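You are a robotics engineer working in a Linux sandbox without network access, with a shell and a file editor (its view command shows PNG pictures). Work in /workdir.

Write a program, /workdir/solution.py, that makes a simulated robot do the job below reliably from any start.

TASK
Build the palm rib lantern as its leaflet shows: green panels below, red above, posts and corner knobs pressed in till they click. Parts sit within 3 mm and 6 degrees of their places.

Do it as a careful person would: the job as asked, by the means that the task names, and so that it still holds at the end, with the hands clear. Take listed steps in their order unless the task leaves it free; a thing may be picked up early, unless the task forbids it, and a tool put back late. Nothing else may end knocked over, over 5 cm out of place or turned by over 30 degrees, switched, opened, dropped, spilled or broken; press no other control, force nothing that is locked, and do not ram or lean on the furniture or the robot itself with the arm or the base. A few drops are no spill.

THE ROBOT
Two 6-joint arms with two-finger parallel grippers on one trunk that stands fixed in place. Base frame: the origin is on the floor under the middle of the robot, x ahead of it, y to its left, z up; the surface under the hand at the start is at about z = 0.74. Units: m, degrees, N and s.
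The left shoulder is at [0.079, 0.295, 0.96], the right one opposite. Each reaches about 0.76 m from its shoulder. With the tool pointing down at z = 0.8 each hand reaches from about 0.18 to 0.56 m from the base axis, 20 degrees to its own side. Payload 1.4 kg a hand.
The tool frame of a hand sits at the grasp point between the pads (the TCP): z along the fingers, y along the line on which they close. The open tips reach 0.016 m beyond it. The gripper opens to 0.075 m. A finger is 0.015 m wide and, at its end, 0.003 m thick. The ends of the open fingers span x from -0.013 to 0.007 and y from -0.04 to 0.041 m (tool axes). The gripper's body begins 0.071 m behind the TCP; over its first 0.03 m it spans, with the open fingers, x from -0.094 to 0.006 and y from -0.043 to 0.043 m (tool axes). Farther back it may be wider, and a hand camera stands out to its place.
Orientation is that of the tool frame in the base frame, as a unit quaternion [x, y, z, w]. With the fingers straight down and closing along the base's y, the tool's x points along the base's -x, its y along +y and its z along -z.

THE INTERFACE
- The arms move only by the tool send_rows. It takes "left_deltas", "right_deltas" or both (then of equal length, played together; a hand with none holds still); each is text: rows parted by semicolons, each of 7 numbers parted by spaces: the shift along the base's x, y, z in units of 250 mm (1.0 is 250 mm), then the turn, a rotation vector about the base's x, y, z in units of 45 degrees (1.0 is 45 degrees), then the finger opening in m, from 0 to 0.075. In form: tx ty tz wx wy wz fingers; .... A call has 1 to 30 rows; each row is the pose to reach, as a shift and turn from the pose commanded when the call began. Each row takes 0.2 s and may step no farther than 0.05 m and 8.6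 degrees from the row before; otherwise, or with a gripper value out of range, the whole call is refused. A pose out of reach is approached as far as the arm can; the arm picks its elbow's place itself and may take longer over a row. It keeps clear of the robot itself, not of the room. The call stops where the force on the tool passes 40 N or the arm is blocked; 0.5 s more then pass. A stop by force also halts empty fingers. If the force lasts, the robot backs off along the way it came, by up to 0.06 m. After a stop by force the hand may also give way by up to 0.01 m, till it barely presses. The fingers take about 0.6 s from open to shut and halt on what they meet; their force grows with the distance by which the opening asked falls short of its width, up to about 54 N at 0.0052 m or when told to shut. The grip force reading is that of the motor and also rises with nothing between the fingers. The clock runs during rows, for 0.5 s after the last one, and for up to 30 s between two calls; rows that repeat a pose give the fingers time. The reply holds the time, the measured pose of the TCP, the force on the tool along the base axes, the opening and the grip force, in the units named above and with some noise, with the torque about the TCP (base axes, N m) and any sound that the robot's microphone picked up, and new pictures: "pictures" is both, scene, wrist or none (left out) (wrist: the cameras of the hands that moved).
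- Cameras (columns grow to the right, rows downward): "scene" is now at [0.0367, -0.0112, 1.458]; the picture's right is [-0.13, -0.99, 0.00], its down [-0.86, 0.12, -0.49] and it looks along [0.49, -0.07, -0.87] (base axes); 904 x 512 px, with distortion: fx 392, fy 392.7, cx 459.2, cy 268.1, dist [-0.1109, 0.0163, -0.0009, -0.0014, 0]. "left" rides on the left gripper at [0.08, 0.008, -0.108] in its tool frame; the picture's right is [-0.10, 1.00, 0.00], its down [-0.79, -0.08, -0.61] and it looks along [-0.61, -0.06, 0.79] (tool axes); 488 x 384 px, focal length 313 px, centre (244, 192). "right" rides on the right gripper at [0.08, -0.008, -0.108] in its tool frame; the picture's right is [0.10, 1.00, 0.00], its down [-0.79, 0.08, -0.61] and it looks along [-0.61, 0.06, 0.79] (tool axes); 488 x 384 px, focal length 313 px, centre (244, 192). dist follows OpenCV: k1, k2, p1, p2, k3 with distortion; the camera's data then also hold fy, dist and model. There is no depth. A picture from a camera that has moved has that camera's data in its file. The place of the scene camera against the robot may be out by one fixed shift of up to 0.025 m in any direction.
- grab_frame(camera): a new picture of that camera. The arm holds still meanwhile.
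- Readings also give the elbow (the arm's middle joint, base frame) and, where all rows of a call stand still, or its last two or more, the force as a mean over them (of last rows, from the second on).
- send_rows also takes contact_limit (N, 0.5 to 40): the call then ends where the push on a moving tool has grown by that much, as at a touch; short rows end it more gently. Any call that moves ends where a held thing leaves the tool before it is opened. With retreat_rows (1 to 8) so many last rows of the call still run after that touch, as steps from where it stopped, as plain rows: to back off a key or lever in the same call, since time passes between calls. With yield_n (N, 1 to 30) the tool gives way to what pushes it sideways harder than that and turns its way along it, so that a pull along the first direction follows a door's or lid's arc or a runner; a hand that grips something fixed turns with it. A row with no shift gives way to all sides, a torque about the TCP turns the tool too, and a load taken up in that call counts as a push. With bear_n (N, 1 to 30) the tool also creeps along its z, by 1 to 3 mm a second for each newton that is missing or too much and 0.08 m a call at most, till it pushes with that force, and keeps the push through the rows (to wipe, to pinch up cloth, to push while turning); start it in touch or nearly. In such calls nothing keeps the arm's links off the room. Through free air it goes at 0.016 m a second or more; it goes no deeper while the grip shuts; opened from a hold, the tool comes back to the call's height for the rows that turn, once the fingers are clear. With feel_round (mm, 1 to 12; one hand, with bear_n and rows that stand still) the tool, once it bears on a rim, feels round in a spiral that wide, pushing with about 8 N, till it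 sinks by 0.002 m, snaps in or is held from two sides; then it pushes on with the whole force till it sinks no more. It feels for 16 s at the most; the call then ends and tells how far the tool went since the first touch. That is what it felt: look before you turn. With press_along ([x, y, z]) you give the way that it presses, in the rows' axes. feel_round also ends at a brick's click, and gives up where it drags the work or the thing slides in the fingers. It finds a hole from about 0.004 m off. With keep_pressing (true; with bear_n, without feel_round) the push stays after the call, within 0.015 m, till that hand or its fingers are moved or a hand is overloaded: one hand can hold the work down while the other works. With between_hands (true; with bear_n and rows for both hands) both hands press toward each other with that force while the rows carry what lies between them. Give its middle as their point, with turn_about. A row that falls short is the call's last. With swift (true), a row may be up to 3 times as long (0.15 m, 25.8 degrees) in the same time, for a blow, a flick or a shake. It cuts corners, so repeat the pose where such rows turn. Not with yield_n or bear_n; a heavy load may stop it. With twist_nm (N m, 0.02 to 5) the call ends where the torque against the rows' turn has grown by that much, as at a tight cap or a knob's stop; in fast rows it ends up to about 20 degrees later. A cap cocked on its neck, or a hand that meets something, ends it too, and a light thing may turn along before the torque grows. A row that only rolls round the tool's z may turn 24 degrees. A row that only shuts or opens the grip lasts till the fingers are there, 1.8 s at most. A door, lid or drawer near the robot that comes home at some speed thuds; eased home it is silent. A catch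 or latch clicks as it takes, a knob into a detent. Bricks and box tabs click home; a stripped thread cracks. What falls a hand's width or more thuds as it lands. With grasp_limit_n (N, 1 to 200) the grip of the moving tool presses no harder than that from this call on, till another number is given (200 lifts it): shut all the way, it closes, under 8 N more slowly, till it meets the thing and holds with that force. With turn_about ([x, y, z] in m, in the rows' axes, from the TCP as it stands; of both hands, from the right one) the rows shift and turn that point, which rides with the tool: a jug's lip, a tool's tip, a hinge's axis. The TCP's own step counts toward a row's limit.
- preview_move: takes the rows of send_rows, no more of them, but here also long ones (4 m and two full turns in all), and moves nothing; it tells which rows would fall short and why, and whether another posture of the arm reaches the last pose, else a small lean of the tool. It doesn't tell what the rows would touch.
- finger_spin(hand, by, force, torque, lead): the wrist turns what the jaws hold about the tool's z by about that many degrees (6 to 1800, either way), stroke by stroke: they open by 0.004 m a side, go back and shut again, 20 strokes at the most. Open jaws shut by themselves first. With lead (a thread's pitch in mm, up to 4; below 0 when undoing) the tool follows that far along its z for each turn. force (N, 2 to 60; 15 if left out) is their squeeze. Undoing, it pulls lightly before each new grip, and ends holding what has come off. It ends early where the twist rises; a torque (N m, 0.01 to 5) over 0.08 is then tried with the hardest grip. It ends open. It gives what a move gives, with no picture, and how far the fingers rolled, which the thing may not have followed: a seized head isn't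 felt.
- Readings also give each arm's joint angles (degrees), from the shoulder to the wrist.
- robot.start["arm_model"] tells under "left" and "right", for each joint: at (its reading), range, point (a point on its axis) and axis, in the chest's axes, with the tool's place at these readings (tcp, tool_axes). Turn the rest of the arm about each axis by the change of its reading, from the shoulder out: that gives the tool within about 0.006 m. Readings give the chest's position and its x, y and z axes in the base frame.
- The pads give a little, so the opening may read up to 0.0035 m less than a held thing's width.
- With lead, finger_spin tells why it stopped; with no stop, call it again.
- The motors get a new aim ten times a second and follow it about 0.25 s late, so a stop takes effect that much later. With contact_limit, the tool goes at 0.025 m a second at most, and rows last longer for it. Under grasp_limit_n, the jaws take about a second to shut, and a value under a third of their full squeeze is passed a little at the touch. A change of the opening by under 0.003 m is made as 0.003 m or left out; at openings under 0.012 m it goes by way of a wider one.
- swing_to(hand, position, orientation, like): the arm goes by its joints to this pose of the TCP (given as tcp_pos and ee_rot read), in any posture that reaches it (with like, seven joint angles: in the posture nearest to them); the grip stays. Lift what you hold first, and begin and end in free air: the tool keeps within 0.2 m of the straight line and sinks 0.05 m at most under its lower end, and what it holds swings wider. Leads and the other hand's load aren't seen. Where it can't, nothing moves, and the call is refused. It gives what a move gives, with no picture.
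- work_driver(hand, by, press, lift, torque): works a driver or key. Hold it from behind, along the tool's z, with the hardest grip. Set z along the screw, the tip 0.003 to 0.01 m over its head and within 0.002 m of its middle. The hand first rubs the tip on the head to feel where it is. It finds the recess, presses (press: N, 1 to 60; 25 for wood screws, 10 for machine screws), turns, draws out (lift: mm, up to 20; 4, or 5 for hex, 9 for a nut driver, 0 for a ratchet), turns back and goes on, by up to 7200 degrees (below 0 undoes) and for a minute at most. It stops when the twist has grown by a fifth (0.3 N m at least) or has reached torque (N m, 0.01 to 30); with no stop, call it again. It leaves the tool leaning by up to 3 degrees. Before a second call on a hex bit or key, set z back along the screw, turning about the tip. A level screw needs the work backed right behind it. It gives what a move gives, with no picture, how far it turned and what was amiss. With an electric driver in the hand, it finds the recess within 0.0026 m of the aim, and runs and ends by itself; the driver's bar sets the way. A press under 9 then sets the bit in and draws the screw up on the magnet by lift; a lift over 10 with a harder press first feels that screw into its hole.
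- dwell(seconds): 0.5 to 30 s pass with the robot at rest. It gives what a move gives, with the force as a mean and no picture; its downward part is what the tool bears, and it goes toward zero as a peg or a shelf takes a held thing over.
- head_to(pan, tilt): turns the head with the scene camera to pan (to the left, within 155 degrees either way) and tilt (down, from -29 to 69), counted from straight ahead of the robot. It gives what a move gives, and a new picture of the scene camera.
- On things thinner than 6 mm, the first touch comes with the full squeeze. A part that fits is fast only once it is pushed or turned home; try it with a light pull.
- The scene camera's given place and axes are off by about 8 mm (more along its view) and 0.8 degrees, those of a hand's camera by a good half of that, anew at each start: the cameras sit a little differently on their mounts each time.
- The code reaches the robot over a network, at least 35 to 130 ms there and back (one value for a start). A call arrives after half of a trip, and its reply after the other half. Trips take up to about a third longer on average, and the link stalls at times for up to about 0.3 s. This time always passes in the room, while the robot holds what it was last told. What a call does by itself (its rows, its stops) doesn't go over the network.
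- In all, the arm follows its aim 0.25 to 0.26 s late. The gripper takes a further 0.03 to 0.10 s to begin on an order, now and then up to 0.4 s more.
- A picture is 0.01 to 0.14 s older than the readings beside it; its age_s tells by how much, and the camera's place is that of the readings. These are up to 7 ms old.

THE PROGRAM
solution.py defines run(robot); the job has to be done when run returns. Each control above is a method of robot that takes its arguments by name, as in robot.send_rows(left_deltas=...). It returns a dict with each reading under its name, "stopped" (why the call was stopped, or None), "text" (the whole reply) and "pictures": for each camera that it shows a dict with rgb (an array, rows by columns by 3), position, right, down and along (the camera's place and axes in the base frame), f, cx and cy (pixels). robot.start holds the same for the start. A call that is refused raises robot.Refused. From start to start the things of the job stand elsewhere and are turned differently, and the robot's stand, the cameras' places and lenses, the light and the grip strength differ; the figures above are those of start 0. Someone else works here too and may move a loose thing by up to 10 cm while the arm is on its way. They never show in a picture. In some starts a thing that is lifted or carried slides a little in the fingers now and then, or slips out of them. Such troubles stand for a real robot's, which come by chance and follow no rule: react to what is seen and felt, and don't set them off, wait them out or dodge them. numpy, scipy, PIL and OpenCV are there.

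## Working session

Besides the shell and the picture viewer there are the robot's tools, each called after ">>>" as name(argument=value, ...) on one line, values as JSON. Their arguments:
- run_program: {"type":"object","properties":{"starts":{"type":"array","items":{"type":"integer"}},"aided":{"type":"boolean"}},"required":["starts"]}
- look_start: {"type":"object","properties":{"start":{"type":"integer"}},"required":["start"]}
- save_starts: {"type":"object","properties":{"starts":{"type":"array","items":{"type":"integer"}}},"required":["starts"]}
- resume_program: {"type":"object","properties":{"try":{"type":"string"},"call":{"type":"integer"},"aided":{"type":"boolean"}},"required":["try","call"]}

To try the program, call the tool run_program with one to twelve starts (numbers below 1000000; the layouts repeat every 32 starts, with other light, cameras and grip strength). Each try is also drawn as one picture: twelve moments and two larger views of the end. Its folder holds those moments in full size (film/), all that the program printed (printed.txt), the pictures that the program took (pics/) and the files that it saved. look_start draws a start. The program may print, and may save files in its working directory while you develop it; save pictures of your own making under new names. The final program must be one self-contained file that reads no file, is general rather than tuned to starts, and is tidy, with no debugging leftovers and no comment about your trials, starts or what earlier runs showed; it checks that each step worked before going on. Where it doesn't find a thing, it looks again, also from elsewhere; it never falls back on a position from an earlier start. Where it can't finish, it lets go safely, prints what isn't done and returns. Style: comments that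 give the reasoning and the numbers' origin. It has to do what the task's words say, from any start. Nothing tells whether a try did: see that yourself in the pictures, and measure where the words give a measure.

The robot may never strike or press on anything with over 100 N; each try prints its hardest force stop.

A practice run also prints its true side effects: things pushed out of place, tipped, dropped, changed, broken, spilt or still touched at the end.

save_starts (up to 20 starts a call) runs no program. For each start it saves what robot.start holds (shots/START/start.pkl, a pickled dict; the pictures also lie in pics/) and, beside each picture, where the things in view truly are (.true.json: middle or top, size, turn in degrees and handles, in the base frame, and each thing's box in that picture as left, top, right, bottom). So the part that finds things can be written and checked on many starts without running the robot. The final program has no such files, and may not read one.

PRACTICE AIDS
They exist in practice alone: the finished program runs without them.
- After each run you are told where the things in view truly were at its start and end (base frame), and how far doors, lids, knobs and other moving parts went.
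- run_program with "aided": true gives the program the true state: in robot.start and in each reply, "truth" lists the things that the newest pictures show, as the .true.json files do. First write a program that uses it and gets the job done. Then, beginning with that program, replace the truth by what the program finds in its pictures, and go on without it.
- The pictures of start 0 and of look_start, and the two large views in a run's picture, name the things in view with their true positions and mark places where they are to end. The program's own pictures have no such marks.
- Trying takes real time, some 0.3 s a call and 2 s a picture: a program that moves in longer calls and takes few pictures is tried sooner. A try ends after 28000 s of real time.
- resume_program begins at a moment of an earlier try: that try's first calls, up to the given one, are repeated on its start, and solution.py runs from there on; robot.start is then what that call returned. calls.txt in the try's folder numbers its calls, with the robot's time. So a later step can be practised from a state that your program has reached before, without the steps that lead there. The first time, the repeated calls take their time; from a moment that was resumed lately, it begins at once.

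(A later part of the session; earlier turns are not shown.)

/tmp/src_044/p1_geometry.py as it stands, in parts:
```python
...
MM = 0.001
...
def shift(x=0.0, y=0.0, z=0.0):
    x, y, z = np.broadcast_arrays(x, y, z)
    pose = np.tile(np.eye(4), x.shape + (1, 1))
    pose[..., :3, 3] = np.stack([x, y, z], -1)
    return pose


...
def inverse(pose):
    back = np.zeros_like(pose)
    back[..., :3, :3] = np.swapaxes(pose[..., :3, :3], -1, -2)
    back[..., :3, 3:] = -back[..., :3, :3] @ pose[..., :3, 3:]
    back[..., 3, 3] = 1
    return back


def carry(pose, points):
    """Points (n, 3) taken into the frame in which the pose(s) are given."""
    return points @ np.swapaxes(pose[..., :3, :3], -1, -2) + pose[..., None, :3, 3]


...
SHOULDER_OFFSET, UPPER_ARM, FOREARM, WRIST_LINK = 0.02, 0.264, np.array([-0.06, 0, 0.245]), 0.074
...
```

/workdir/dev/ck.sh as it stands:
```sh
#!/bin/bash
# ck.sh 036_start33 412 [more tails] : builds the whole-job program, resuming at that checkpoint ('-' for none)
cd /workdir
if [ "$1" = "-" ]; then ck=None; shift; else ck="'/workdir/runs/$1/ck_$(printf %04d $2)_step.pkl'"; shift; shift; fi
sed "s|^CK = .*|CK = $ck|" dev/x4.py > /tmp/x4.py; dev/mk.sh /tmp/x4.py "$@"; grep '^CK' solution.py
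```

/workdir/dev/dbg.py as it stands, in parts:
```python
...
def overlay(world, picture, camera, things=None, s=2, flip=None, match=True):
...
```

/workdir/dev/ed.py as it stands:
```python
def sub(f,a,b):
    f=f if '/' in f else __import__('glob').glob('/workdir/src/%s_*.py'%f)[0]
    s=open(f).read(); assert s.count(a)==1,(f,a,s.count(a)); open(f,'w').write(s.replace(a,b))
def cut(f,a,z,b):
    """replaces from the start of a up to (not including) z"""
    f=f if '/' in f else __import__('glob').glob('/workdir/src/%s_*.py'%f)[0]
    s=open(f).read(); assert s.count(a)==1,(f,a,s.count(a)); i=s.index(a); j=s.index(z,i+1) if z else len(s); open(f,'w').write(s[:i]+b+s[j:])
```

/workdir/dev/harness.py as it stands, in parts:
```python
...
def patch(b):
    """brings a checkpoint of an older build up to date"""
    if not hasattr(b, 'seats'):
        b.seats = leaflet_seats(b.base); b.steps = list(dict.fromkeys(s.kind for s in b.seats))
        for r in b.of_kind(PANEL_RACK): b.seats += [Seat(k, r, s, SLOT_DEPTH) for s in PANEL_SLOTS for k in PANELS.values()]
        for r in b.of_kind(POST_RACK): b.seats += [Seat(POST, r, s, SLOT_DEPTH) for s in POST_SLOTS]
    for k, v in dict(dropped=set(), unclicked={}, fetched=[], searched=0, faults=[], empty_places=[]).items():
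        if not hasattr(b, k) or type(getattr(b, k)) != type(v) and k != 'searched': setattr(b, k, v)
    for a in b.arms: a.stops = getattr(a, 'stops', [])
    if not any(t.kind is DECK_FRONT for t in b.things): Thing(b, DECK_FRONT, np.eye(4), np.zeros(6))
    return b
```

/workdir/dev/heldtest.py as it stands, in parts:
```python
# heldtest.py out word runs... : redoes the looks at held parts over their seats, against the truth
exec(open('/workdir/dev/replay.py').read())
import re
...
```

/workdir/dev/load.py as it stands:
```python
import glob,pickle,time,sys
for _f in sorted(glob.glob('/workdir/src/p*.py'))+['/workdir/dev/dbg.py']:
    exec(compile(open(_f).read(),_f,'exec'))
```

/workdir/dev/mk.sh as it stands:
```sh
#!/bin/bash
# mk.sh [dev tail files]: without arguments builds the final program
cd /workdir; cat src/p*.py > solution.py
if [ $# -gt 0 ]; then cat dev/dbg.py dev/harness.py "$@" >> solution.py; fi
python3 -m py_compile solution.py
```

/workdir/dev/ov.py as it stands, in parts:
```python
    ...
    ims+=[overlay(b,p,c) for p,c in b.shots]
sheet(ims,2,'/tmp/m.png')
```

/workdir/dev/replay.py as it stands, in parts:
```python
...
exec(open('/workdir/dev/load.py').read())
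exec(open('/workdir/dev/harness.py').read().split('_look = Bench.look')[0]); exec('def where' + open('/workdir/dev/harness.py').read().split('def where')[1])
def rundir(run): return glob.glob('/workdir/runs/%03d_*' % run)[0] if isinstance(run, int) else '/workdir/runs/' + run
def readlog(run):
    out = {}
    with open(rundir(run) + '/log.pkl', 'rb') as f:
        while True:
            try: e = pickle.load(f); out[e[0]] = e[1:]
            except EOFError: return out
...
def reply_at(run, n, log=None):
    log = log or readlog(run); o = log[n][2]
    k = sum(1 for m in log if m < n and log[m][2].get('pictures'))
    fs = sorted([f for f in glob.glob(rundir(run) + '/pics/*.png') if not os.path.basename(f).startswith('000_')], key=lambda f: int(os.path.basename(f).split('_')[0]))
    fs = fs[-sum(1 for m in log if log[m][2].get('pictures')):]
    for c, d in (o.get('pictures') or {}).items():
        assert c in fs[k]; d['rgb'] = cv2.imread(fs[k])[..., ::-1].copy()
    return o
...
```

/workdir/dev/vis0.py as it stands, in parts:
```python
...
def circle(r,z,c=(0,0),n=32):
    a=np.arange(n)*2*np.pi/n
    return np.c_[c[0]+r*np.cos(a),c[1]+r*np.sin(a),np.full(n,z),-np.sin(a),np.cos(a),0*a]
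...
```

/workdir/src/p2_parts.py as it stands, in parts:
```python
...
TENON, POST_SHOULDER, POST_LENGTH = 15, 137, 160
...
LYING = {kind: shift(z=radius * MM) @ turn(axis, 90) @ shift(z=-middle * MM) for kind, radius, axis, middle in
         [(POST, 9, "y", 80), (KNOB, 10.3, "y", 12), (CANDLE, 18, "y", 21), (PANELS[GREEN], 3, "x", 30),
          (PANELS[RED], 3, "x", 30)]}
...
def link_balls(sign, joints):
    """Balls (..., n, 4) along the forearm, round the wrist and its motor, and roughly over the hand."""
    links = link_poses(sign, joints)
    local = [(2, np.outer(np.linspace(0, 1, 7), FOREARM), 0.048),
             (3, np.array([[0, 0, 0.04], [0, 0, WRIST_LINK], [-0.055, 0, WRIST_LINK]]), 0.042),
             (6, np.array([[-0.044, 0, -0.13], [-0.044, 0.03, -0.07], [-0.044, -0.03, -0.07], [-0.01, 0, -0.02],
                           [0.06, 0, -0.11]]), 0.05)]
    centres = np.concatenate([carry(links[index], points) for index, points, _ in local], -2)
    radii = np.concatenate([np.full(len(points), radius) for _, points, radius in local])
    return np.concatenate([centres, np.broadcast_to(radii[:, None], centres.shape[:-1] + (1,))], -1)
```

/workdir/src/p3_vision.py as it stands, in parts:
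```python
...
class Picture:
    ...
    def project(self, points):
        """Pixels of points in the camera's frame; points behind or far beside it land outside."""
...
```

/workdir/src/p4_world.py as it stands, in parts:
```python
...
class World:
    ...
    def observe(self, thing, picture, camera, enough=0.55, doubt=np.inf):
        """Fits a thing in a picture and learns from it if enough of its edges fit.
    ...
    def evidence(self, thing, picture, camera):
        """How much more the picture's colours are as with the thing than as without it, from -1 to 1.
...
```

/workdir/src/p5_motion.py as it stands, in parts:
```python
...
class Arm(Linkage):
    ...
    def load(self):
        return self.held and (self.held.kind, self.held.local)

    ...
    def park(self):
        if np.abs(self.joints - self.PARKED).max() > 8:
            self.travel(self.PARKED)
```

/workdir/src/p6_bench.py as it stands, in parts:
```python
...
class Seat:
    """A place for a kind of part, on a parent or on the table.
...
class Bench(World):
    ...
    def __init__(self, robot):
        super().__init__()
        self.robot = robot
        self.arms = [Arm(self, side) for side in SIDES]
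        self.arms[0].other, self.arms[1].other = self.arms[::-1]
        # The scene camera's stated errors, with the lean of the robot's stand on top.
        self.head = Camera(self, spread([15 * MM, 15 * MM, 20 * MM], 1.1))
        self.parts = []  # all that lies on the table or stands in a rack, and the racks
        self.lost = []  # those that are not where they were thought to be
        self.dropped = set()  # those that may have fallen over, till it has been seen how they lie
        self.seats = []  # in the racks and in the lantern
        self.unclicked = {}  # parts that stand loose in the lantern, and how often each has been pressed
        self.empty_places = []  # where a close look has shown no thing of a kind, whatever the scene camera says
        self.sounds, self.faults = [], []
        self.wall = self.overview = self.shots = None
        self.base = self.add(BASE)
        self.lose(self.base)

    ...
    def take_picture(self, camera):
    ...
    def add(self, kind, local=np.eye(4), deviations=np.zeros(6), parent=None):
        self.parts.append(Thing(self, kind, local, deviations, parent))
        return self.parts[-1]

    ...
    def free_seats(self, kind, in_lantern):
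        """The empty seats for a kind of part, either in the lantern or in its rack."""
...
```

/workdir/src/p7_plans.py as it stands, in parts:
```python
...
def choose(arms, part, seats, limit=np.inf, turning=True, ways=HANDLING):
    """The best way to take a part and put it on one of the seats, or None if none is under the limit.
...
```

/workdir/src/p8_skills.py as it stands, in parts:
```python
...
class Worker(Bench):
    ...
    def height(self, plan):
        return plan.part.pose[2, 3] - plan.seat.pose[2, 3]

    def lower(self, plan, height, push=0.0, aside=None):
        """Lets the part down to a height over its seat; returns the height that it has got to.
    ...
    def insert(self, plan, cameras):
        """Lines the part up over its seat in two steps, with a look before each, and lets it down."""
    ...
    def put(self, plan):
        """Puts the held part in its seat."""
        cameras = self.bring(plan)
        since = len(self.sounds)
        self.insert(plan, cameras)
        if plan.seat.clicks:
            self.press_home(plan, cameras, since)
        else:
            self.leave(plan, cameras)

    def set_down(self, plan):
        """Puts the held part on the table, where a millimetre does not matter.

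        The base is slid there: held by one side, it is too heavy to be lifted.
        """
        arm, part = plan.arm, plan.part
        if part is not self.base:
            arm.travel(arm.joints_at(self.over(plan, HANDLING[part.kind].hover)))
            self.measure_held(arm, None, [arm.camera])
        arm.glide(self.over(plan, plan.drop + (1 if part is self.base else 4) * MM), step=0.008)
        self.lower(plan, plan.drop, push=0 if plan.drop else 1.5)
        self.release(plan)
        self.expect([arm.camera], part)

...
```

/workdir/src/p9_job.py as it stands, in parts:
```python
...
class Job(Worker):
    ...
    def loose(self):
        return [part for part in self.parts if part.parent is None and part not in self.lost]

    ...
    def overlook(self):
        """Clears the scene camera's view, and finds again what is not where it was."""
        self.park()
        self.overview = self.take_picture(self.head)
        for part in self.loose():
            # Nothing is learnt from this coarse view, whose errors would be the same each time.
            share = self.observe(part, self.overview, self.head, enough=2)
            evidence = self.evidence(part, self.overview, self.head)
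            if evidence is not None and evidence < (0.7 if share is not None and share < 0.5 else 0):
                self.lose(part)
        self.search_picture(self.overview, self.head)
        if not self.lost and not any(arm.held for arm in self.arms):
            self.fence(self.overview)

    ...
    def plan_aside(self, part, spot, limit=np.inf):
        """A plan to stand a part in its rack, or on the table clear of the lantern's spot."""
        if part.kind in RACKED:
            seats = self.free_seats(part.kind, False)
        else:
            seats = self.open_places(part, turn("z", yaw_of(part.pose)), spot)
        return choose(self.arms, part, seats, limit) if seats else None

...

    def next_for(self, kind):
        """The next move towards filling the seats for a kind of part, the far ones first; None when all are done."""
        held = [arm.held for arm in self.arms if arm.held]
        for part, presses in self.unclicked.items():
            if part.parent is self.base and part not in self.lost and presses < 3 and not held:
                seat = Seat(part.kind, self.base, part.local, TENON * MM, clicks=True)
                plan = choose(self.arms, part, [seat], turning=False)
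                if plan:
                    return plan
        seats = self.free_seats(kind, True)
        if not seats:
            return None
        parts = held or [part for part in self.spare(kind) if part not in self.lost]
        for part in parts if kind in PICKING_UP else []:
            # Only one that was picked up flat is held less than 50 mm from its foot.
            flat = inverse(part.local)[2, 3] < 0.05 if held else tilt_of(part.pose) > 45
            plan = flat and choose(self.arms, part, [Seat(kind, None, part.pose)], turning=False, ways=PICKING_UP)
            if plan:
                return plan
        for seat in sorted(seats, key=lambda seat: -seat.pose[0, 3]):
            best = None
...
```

```bash
cd /workdir && sed -n 5,40p dev/replay.py; cat dev/dbg.py | head -60; head -3 runs/045_start101/dev.txt | cut -c1-200
```

```text
def readlog(run):
    out = {}
    with open(rundir(run) + '/log.pkl', 'rb') as f:
        while True:
            try: e = pickle.load(f); out[e[0]] = e[1:]
            except EOFError: return out
class Fake:
    start = None; Refused = Exception
def reply_at(run, n, log=None):
    log = log or readlog(run); o = log[n][2]
    k = sum(1 for m in log if m < n and log[m][2].get('pictures'))
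    fs = sorted([f for f in glob.glob(rundir(run) + '/pics/*.png') if not os.path.basename(f).startswith('000_')], key=lambda f: int(os.path.basename(f).split('_')[0]))
    fs = fs[-sum(1 for m in log if log[m][2].get('pictures')):]
    for c, d in (o.get('pictures') or {}).items():
        assert c in fs[k]; d['rgb'] = cv2.imread(fs[k])[..., ::-1].copy()
    return o
def relook(run, n):
    """bench, cameras, wanted as before the look whose first picture is call n"""
    b = patch(load(rundir(run) + '/ck_%04d_look.pkl' % (n - 1), Fake)); log = readlog(run); k = [n]
    def call(name, **kw):
        o = reply_at(run, k[0], log); k[0] += 1
        for a in b.arms:
            if a.side + '_tcp_pos' in o: a.take_readings(o)
        return o
    b.call = call
    if not any(t.kind is DECK_FRONT for t in b.things): Thing(b, DECK_FRONT, np.eye(4), np.zeros(6))
    return (b,) + b.asked


# ---- dev only
np.set_printoptions(precision=2, suppress=True, linewidth=200)
def overlay(world, picture, camera, things=None, s=2, flip=None, match=True):
    im = cv2.resize(picture.rgb.astype(np.uint8)[..., ::-1], None, fx=s, fy=s, interpolation=cv2.INTER_CUBIC)
    for th in things or world.things:
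        o = Outline(th, world.things, picture, camera.pose)
        if not len(o.points): continue
        seen = inverse(camera.pose) @ th.pose
        off, found = o.match(picture, seen, 2)
        uv = picture.project(carry(seen, o.points))
        for p, b, f, d in zip(uv, o.bold, found, off):
            good = f and abs(d) < 1.2
            col = ((0, 255, 0) if good else (0, 0, 255)) if b else ((255, 255, 0) if good else (255, 0, 255))
            cv2.circle(im, tuple((((p + .5) * s - .5) * 16).astype(int)), 10 if s < 3 else 22, col, -1, cv2.LINE_AA, 4)
    if flip is None: flip = camera.arm is not None
    return im[::-1, ::-1].copy() if flip else im
def sheet(ims, cols, name):
    h = max(a.shape[0] for a in ims); w = max(a.shape[1] for a in ims)
    ims = [cv2.copyMakeBorder(a, 0, h - a.shape[0], 0, w - a.shape[1], 0) for a in ims]
    while len(ims) % cols: ims.append(ims[0] * 0)
    cv2.imwrite(name, np.vstack([np.hstack(ims[i:i + cols]) for i in range(0, len(ims), cols)]))
def mmdeg(t): return np.r_[t[:3] * 1e3, np.degrees(t[3:])]
def picdata(path):
    import json
    d = json.load(open(path[:-4] + '.json')); d['rgb'] = cv2.imread(path)[..., ::-1].copy(); return d
def topview(b, name=None, arms=(), s=700):
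    im = np.full((int(.9 * s), int(1.4 * s), 3), 255, np.uint8)
    uv = lambda P: np.c_[(.65 - P[:, 1]) * s, (.9 - P[:, 0]) * s].astype(np.int32)
    for k in range(10): cv2.line(im, (0, int(k * .1 * s)), (2000, int(k * .1 * s)), (225, 225, 225))
    for k in range(15): cv2.line(im, (int((k * .1 + .05) * s), 0), (int((k * .1 + .05) * s), 2000), (225, 225, 225))
    for t in b.things:
        for r in t.kind.blocks:
            cv2.polylines(im, [cv2.convexHull(uv(carry(t.pose, r[:3] + np.array(box(*[(-h, h) for h in r[3:6]])))))], True, (0, 0, 200) if t.kind.name == 'wall' else (0, 120, 0) if t.kind.name[0] == 'g' else (0, 0, 0))
    cv2.line(im, (0, int((.9 - .152) * s)), (2000, int((.9 - .152) * s)), (200, 0, 0))
    for arm, j in arms:
        for p in uv(carry(arm.pose_at(j), hand_balls(arm.sign, .04)[:, :3])): cv2.circle(im, tuple(p), 1, (200, 0, 200))
    if name: cv2.imwrite(name, im)
    return im
((0, 0), (-15, 56), (15, 56), (0, 68))
  cal #8 right base [0.98]
  cal #10 right post rack [1.]
```

```bash
cd /workdir && export OMP_NUM_THREADS=1 OPENBLAS_NUM_THREADS=1 && cat > /tmp/a.py <<'E'
exec(open('/workdir/dev/replay.py').read())
run='045_start101'; b=patch(load(rundir(run)+'/ck_0823_step.pkl',Fake)); log=readlog(run)
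print([(n,log[n][0]) for n in range(822,828)])
o=reply_at(run,824,log); b.call=lambda *a,**k:o
p=b.take_picture(b.head)
for t in b.loose(): print(t.kind.name,b.observe(t,p,b.head,enough=2),b.evidence(t,p,b.head))
im=overlay(b,p,b.head,s=2)
for ball in p.blinds:
    c=carry(inverse(b.head.pose),ball[None,:3])[0]; uv=p.project(c)
    cv2.circle(im,tuple((uv*2).astype(int)),int(2*ball[3]/np.linalg.norm(c)*p.focal[0]),(255,255,255),1)
cv2.imwrite('/tmp/m.png',im[200:,500:])
E
python3 /tmp/a.py
```

```text
[(822, 'send_rows'), (823, 'send_rows'), (824, 'send_rows'), (825, 'grab_frame'), (826, 'send_rows'), (827, 'grab_frame')]Traceback (most recent call last):
  File "/tmp/a.py", line 5, in <module>
    p=b.take_picture(b.head)
  File "/workdir/src/p6_bench.py", line 65, in take_picture
    picture = Picture(self.call("grab_frame", camera=name)["pictures"][name])
                      ~~~~~~~~~~~~~~~~~~~~~~~~~~~~~~~~~~~~~~~~~~~~~~~~^^^^^^
KeyError: 'scene'
```

View /tmp/m.png

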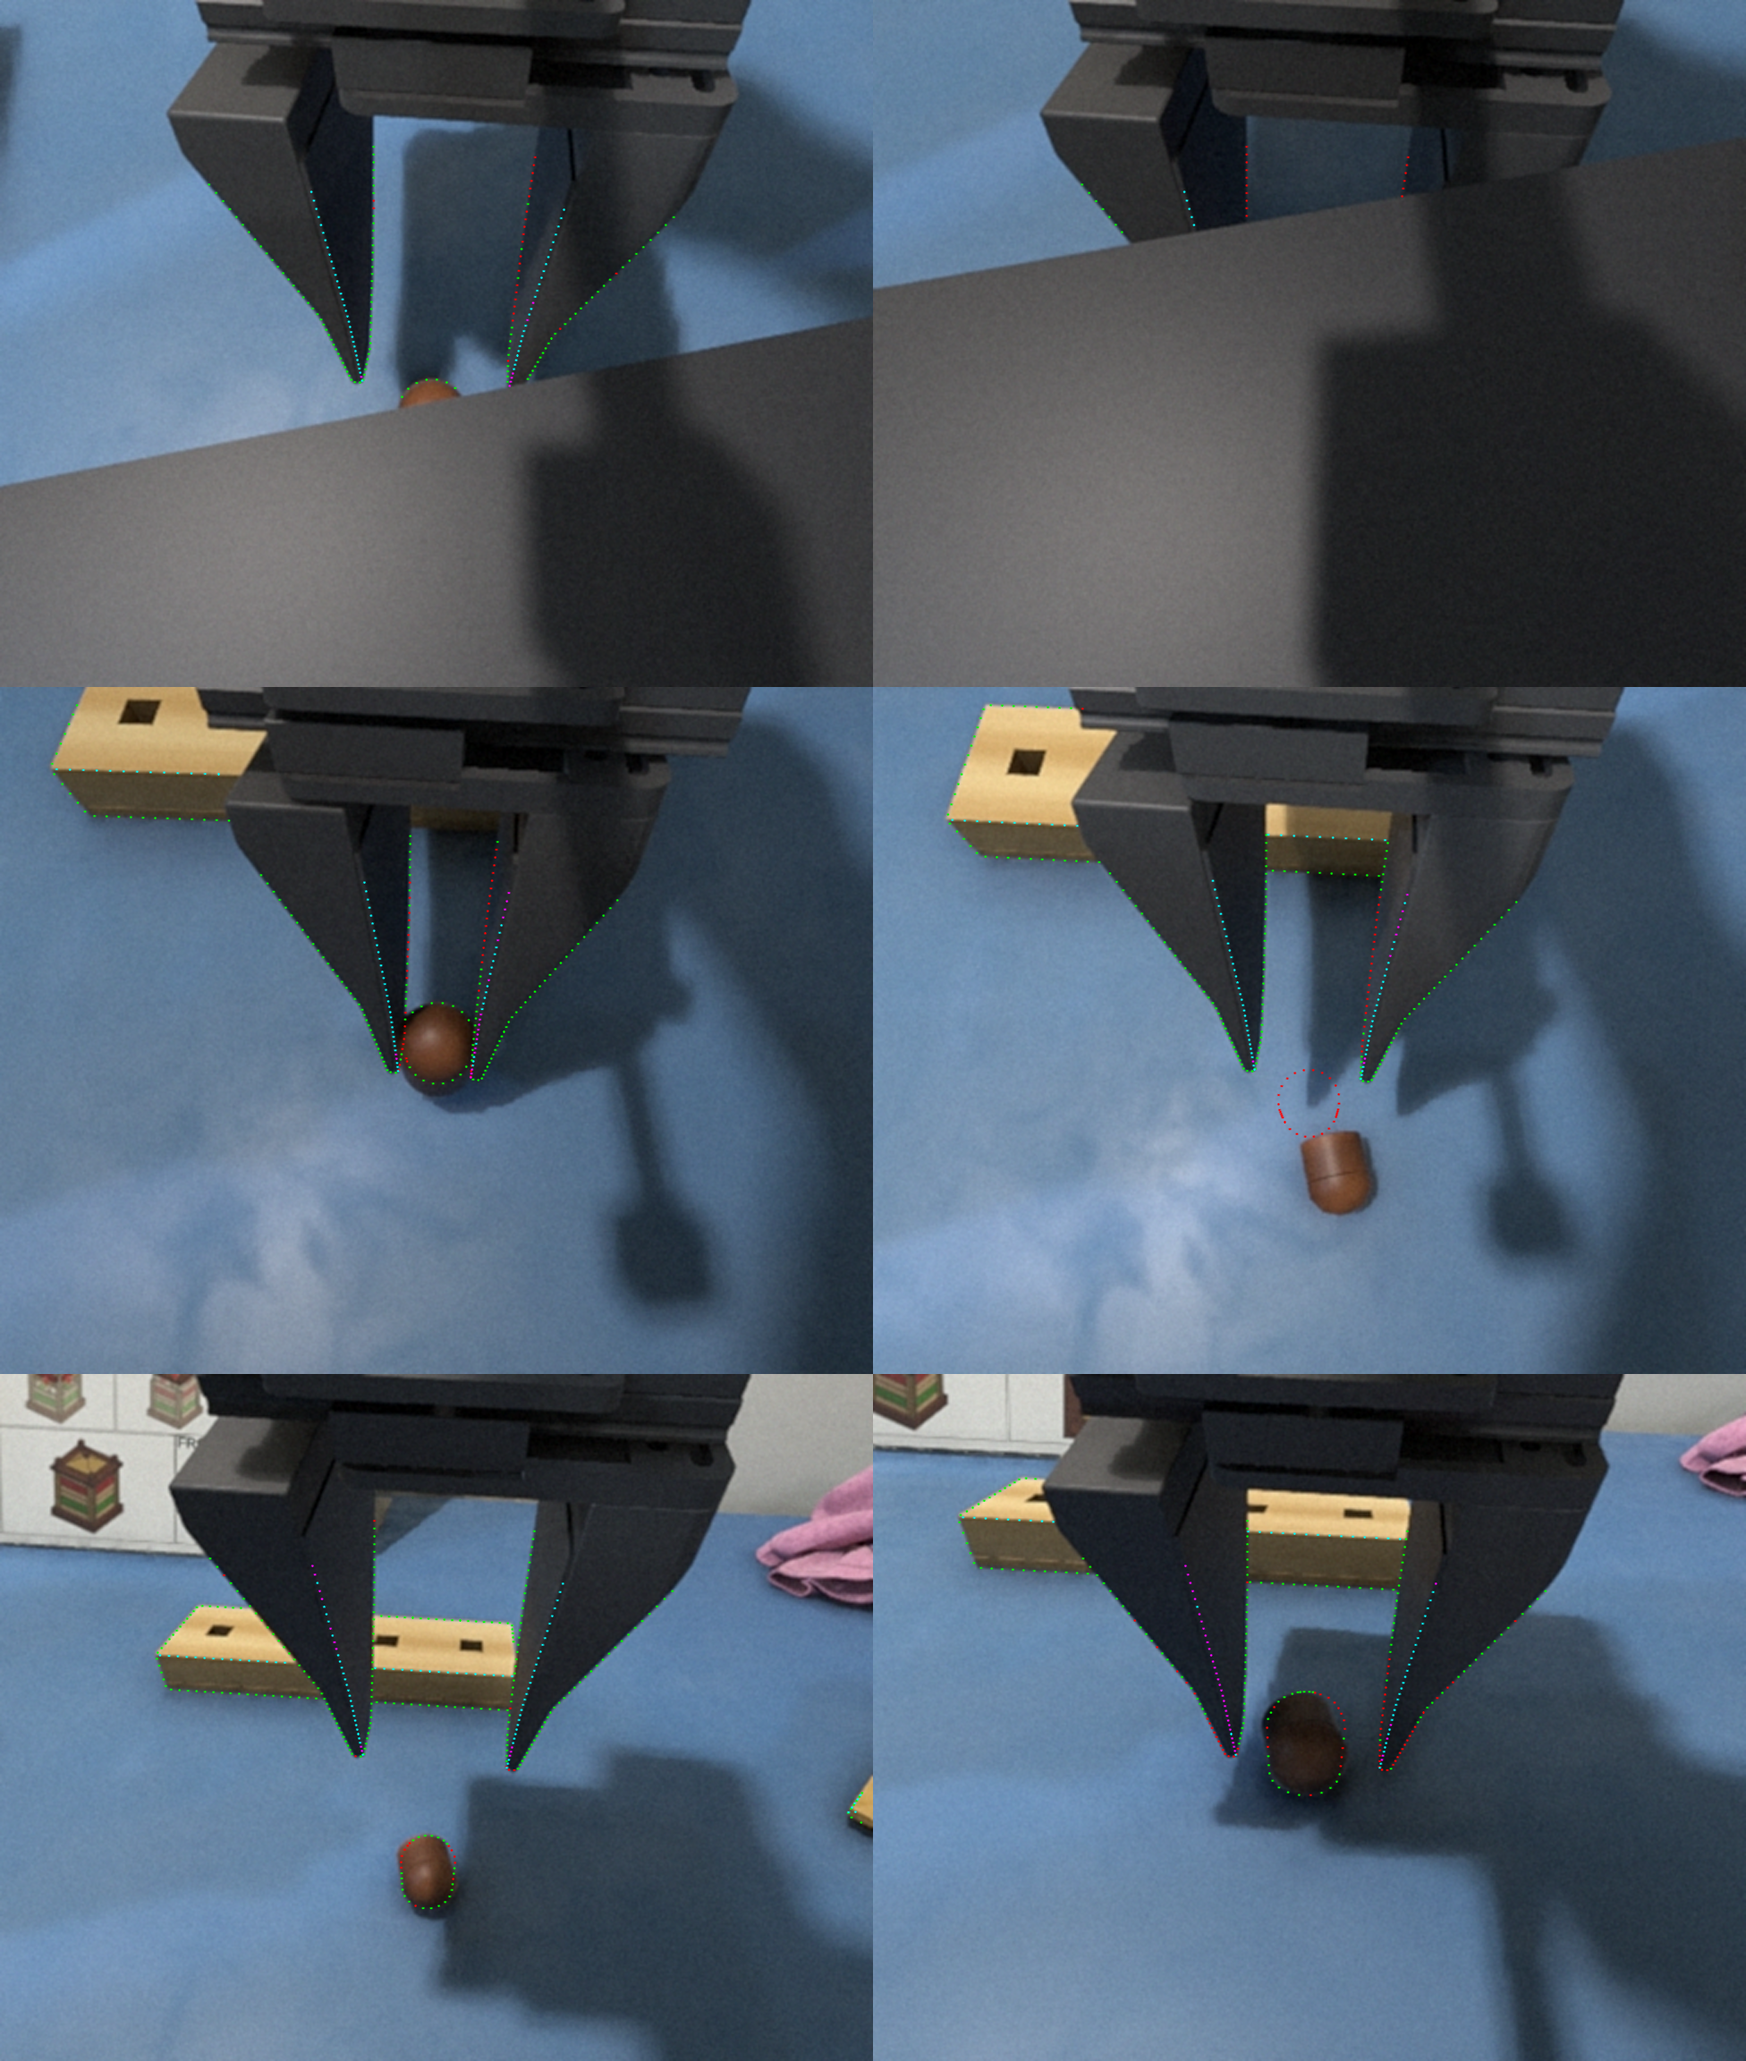

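```bash
cd /workdir && export OMP_NUM_THREADS=1 OPENBLAS_NUM_THREADS=1 && sed -i 's/o=reply_at(run,824,log); b.call=lambda \*a,\*\*k:o/o=reply_at(run,825,log); b.call=lambda *a,**k:o\nfor a in b.arms: a.take_readings(log[824][2])/' /tmp/a.py && rm /tmp/m.png && python3 /tmp/a.py
```

```text
[(822, 'send_rows'), (823, 'send_rows'), (824, 'send_rows'), (825, 'grab_frame'), (826, 'send_rows'), (827, 'grab_frame')]
base 0.9609450916517058 0.49047637
panel rack 0.9806623610578659 0.99942195
post rack 0.005434557005733575 0.0
roof 0.9913817617992915 0.9026801
```

View /tmp/m.png

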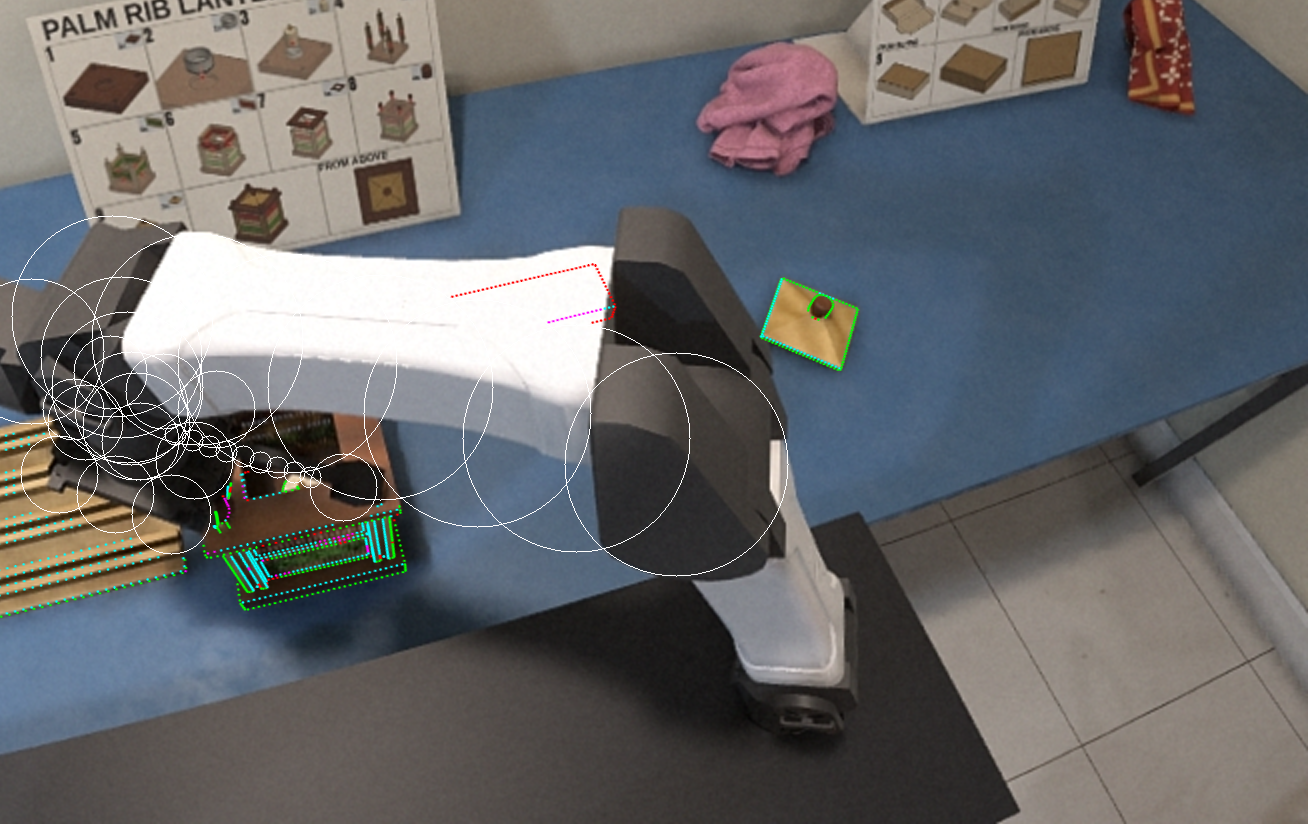

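```bash
cd /workdir && export OMP_NUM_THREADS=1 OPENBLAS_NUM_THREADS=1 && grep -h Trouble runs/04[0345]_*/dev.txt | cut -c1-60 | sort | uniq -c | sort -rn | head -20; python3 - <<'E'
exec(open('/workdir/dev/ed.py').read())
sub('p2','''    local = [(2, np.outer(np.linspace(0, 1, 7), FOREARM), 0.048),
''','''    # The forearm is cranked: it steps out from the elbow and only then runs to the wrist.
    local = [(2, np.vstack([np.zeros(3), np.linspace(FOREARM * X, FOREARM, 6)]), 0.048),
''')
sub('p6','''        self.empty_places = []''','''        self.offered = None  # the part that was last offered to a seat in the lantern
        self.empty_places = []''')
sub('p8','''        since = len(self.sounds)
        self.insert(plan, cameras)
''','''        since = len(self.sounds)
        self.offered = plan.part if plan.seat.parent is self.base else None
        self.insert(plan, cameras)
''')
sub('p8','''    def set_down(self, plan):
''','''    def touch_down(self, plan):
        """Lowers a part till the table stops it, as one camera alone can mistake how low it hangs.

        In free air, a push of 2.5 N takes the tool 6 mm beyond its aim.
        """
        for aim in np.arange(0, -30, -5) * MM:
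            if self.lower(plan, aim, push=2.5) > aim - 3 * MM:
                break
        plan.part.local = inverse(plan.arm.pose) @ shift(z=-self.height(plan)) @ plan.part.pose

    def set_down(self, plan):
''')
sub('p8','''        self.lower(plan, plan.drop, push=0 if plan.drop else 1.5)
''','''        if plan.drop:
            self.lower(plan, plan.drop)
        else:
            self.touch_down(plan)
''')
sub('p9','''    def next_for(self, kind):
        """The next move towards filling the seats for a kind of part, the far ones first; None when all are done."""
        held = [arm.held for arm in self.arms if arm.held]
        for part, presses in self.unclicked.items():
            if part.parent is self.base and part not in self.lost and presses < 3 and not held:
                seat = Seat(part.kind, self.base, part.local, TENON * MM, clicks=True)
                plan = choose(self.arms, part, [seat], turning=False)
                if plan:
                    return plan
        seats = self.free_seats(kind, True)
        if not seats:
            return None
''','''    def plan_amends(self, held):
        """A plan to put right what the last move has left undone, or None."""
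        part, self.offered = self.offered, None
        # A part that would not go in may sit otherwise in the hand than it seems, even on its side.
        # So it is put down, looked at from above and taken afresh.
        plan = self.plan_aside(part, self.base.pose) if part in held else None
        if plan and part.kind in LYING:
            self.dropped.add(part)
        for part, presses in self.unclicked.items():
            if part.parent is self.base and part not in self.lost and presses < 3 and not held and not plan:
                seat = Seat(part.kind, self.base, part.local, TENON * MM, clicks=True)
                plan = choose(self.arms, part, [seat], turning=False)
        return plan

    def next_for(self, kind):
        """The next move towards filling the seats for a kind of part, the far ones first; None when all are done."""
        held = [arm.held for arm in self.arms if arm.held]
        plan, seats = self.plan_amends(held), self.free_seats(kind, True)
        if plan or not seats:
            return plan
''')
sub('/workdir/dev/harness.py',"faults=[], empty_places=[]).items():","faults=[], empty_places=[]).items():")
sub('/workdir/dev/harness.py',"    for a in b.arms: a.stops =","    b.offered = getattr(b, 'offered', None)\n    for a in b.arms: a.stops =")
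E
python3 /tmp/a.py; cat dev/x6.py
```

```text
      4 Trouble: the knob does not go into its seat.
      3 Trouble: the red panel does not go into its seat.
      3 Trouble: the knob is not where it was.
      3 Trouble: the cup is nowhere to be seen.
      3 Trouble: the cup is not where it was.
      2 Trouble: the fingers stand 0 mm apart, so do not hold the ro
      1 Trouble: the top frame has been moved.
      1 Trouble: the roof is not where it was.
      1 Trouble: the post rack is nowhere to be seen.
      1 Trouble: the left arm did not get all the way (row 27 (row 2
      1 Trouble: the knob has been moved.
      1 Trouble: the fingers stand 23 mm apart, so do not hold the c
      1 Trouble: the candle is not where it was.
[(822, 'send_rows'), (823, 'send_rows'), (824, 'send_rows'), (825, 'grab_frame'), (826, 'send_rows'), (827, 'grab_frame')]
base 0.9609450916517058 0.50077885
panel rack 0.9806623610578659 0.99942195
post rack None None
roof 0.9845072236789754 0.81984794

# ---- experiment: lets one part of each toppling kind fall on its way, skips one press, gives up with a part in the hand
S = int(os.getcwd().split('start')[-1]); RNG = np.random.default_rng(S)
TO_DROP = {CANDLE: 0, POST: int(RNG.integers(1, 4)), PANELS[GREEN]: 0, KNOB: int(RNG.integers(0, 2))}
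_bring = Worker.bring
def _drop_bring(self, plan):
    kind, arm = plan.part.kind, plan.arm
    if kind in TO_DROP:
        TO_DROP[kind] -= 1
        if TO_DROP[kind] < 0:
            del TO_DROP[kind]
            goal = arm.joints_at(self.over(plan, plan.seat.entry + HANDLING[kind].hover))
            corners = np.array([arm.joints] + arm.route(goal, 0.03))
            for _ in range(30):
                u = RNG.uniform(0.15, 0.7) * (len(corners) - 1); j = corners[int(u)] + u % 1 * (corners[int(u) + 1] - corners[int(u)])
                at = arm.pose_at(j) @ plan.part.local; down = np.array([[*at[:2, 3], TABLE + .01]])
                if min(t.kind.gaps(t.pose, down)[0] for t in self.things if t is not plan.part and len(t.kind.blocks)) > .03: break
            arm.travel(j); print('DROP', where(plan.part))
            part, arm.held = arm.held, None
            arm.set_grip(0.07); arm.set_grip(0); arm.held = part
            print('   truth', [(t['name'], t.get('centre'), t.get('size')) for t in self.robot.grab_frame(camera='scene').get('truth', []) if kind.name.split()[0] in t['name'] and 'rack' not in t['name']])
    return _bring(self, plan)
Worker.bring = _drop_bring
_press = Worker.press; SKIP = {POST: 1, KNOB: 1}
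def _skip_press(self, plan, since):
    if SKIP[plan.part.kind]: SKIP[plan.part.kind] = 0; print('SKIPPED PRESS'); return False
    return _press(self, plan, since)
Worker.press = _skip_press
def run(robot):
    job = Job(Spy(robot)); job.prepare(); job.place_base()
    for kind, n in ((CUP, 1), (CANDLE, 1), (POST, 4), (PANELS[GREEN], 1), (FRAME, 1), (KNOB, 2)):
        total = sum(s.kind is kind and s.parent is job.base for s in job.seats); before = set(job.spare(kind))
        def nxt():
            if kind in (PANELS[GREEN], KNOB) and kind not in TO_DROP:
                down = [t for t in job.spare(kind) if t in job.lost or isinstance(t.parent, Arm) or tilt_of(t.pose) > 45 or t in job.fetched]
                if not down and not job.unclicked: return None
                hide = [t for t in job.spare(kind) if t not in down]; parts = job.parts; job.parts = [t for t in parts if t not in hide]
                try:
                    for t in down:
                        if t in job.lost: job.hunt(t)
                    return job.next_for(kind)
                finally: job.parts = parts
            return job.next_for(kind)
        try: job.persist(kind, nxt); print('STEP OK', kind.name)
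        except Trouble as e:
            print('STEP FAILED', kind.name, e); job.get_clear()
            for t in job.lost[:]: job.lost.remove(t); job.parts.remove(t)
            if any(a.held for a in job.arms): break
    else:
        plan = job.next_for(PANELS[RED] if S % 2 else ROOF) if not S % 2 else job.plan_aside(job.spare(PANELS[RED])[0], job.base.pose)
        plan.arm.other.park(); job.approach(plan); job.seize(plan); job.lift(plan.arm); print('GIVING UP with', plan.part.kind.name)
    save(job, 'end'); job.finish()
```

View /tmp/m.png

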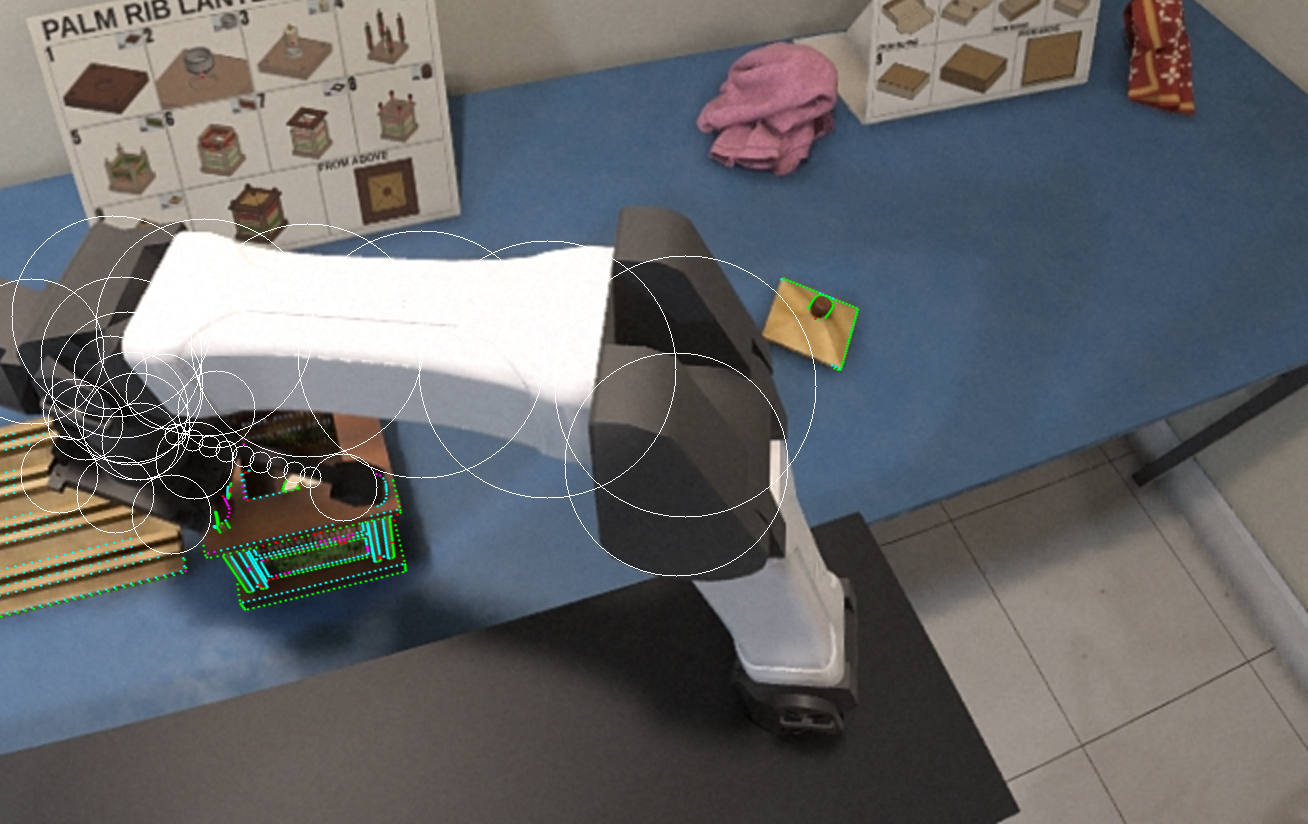

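```bash
cd /workdir && python3 - <<'E'
exec(open('/workdir/dev/ed.py').read())
sub('p9','''        self.park()
        self.overview = self.take_picture(self.head)
''','''        self.park()
        holding = any(arm.held for arm in self.arms)
        if holding and not self.lost:  # that arm has stayed over the table, so the last overview is the better one
            return
        self.overview = self.take_picture(self.head)
''')
sub('p9','''        if not self.lost and not any(arm.held for arm in self.arms):
''','''        if not self.lost and not holding:
''')
E
ls runs/045_start101/ck_07[0-5]*step*; dev/ck.sh 045_start101 742
```

```text
runs/045_start101/ck_0720_step.pkl
runs/045_start101/ck_0742_step.pkl
CK = '/workdir/runs/045_start101/ck_0742_step.pkl'
```

>>> resume_program(try="045_start101", call=742, aided=true)

```text
start 101: the program ran to its end; ended at 2696 s after 162 calls; force stops 0; side effects: none; picture: runs/046_start101/film.png
truly, at the start (base frame, m): lantern base middle [0.447, -0.006, 0.752], turned -89.0 degrees; candle cup middle [0.237, 0.328, 0.751], turned 85.0 degrees; battery candle middle [0.419, -0.12, 0.771], turned -2.0 degrees; green woven panel middle [0.335, 0.319, 0.776], turned -90.0 degrees; green woven panel middle [0.385, 0.191, 0.776], turned -90.0 degrees; green woven panel middle [0.485, 0.319, 0.776], turned -90.0 degrees; green woven panel middle [0.435, 0.191, 0.776], turned -90.0 degrees; red woven panel middle [0.385, 0.319, 0.776], turned -90.0 degrees; red woven panel middle [0.335, 0.191, 0.776], turned -90.0 degrees; red woven panel middle [0.435, 0.319, 0.776], turned -90.0 degrees; red woven panel middle [0.485, 0.191, 0.776], turned -90.0 degrees; top frame middle [0.318, -0.424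, 0.745], turned 17.0 degrees; lantern roof middle [0.283, -0.066, 0.765], turned -44.0 degrees; grooved post middle [0.5, -0.185, 0.829], turned -90.0 degrees; corner knob middle [0.541, -0.456, 0.752], turned -150.0 degrees; grooved post middle [0.5, -0.235, 0.829], turned -90.0 degrees
truly, at the end (base frame, m): lantern base middle [0.335, 0.007, 0.752], turned -91.0 degrees; green woven panel middle [0.336, 0.065, 0.794], turned 178.0 degrees; green woven panel middle [0.277, 0.009, 0.794], turned 89.0 degrees; red woven panel middle [0.337, 0.064, 0.854], turned 178.0 degrees; red woven panel middle [0.276, 0.009, 0.854], turned 89.0 degrees; top frame middle [0.334, 0.007, 0.891], turned 88.0 degrees; lantern roof middle [0.334, 0.007, 0.913], turned -1.0 degrees; corner knob middle [0.391, -0.053, 0.908], turned -105.0 degrees; grooved post middle [0.394, 0.063, 0.829], turned -2.0 degrees; corner knob middle [0.275, -0.05, 0.908], turned -141.0 degrees; grooved post middle [0.275, -0.05, 0.829], turned -3.0 degrees; corner knob middle [0.278, 0.066, 0.908], turned 111.0 degrees; grooved post middle [0.278, 0.066, 0.829], turned -2.0 degrees; corner knob middle [0.394, 0.063, 0.908], turned 21.0 degrees
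```

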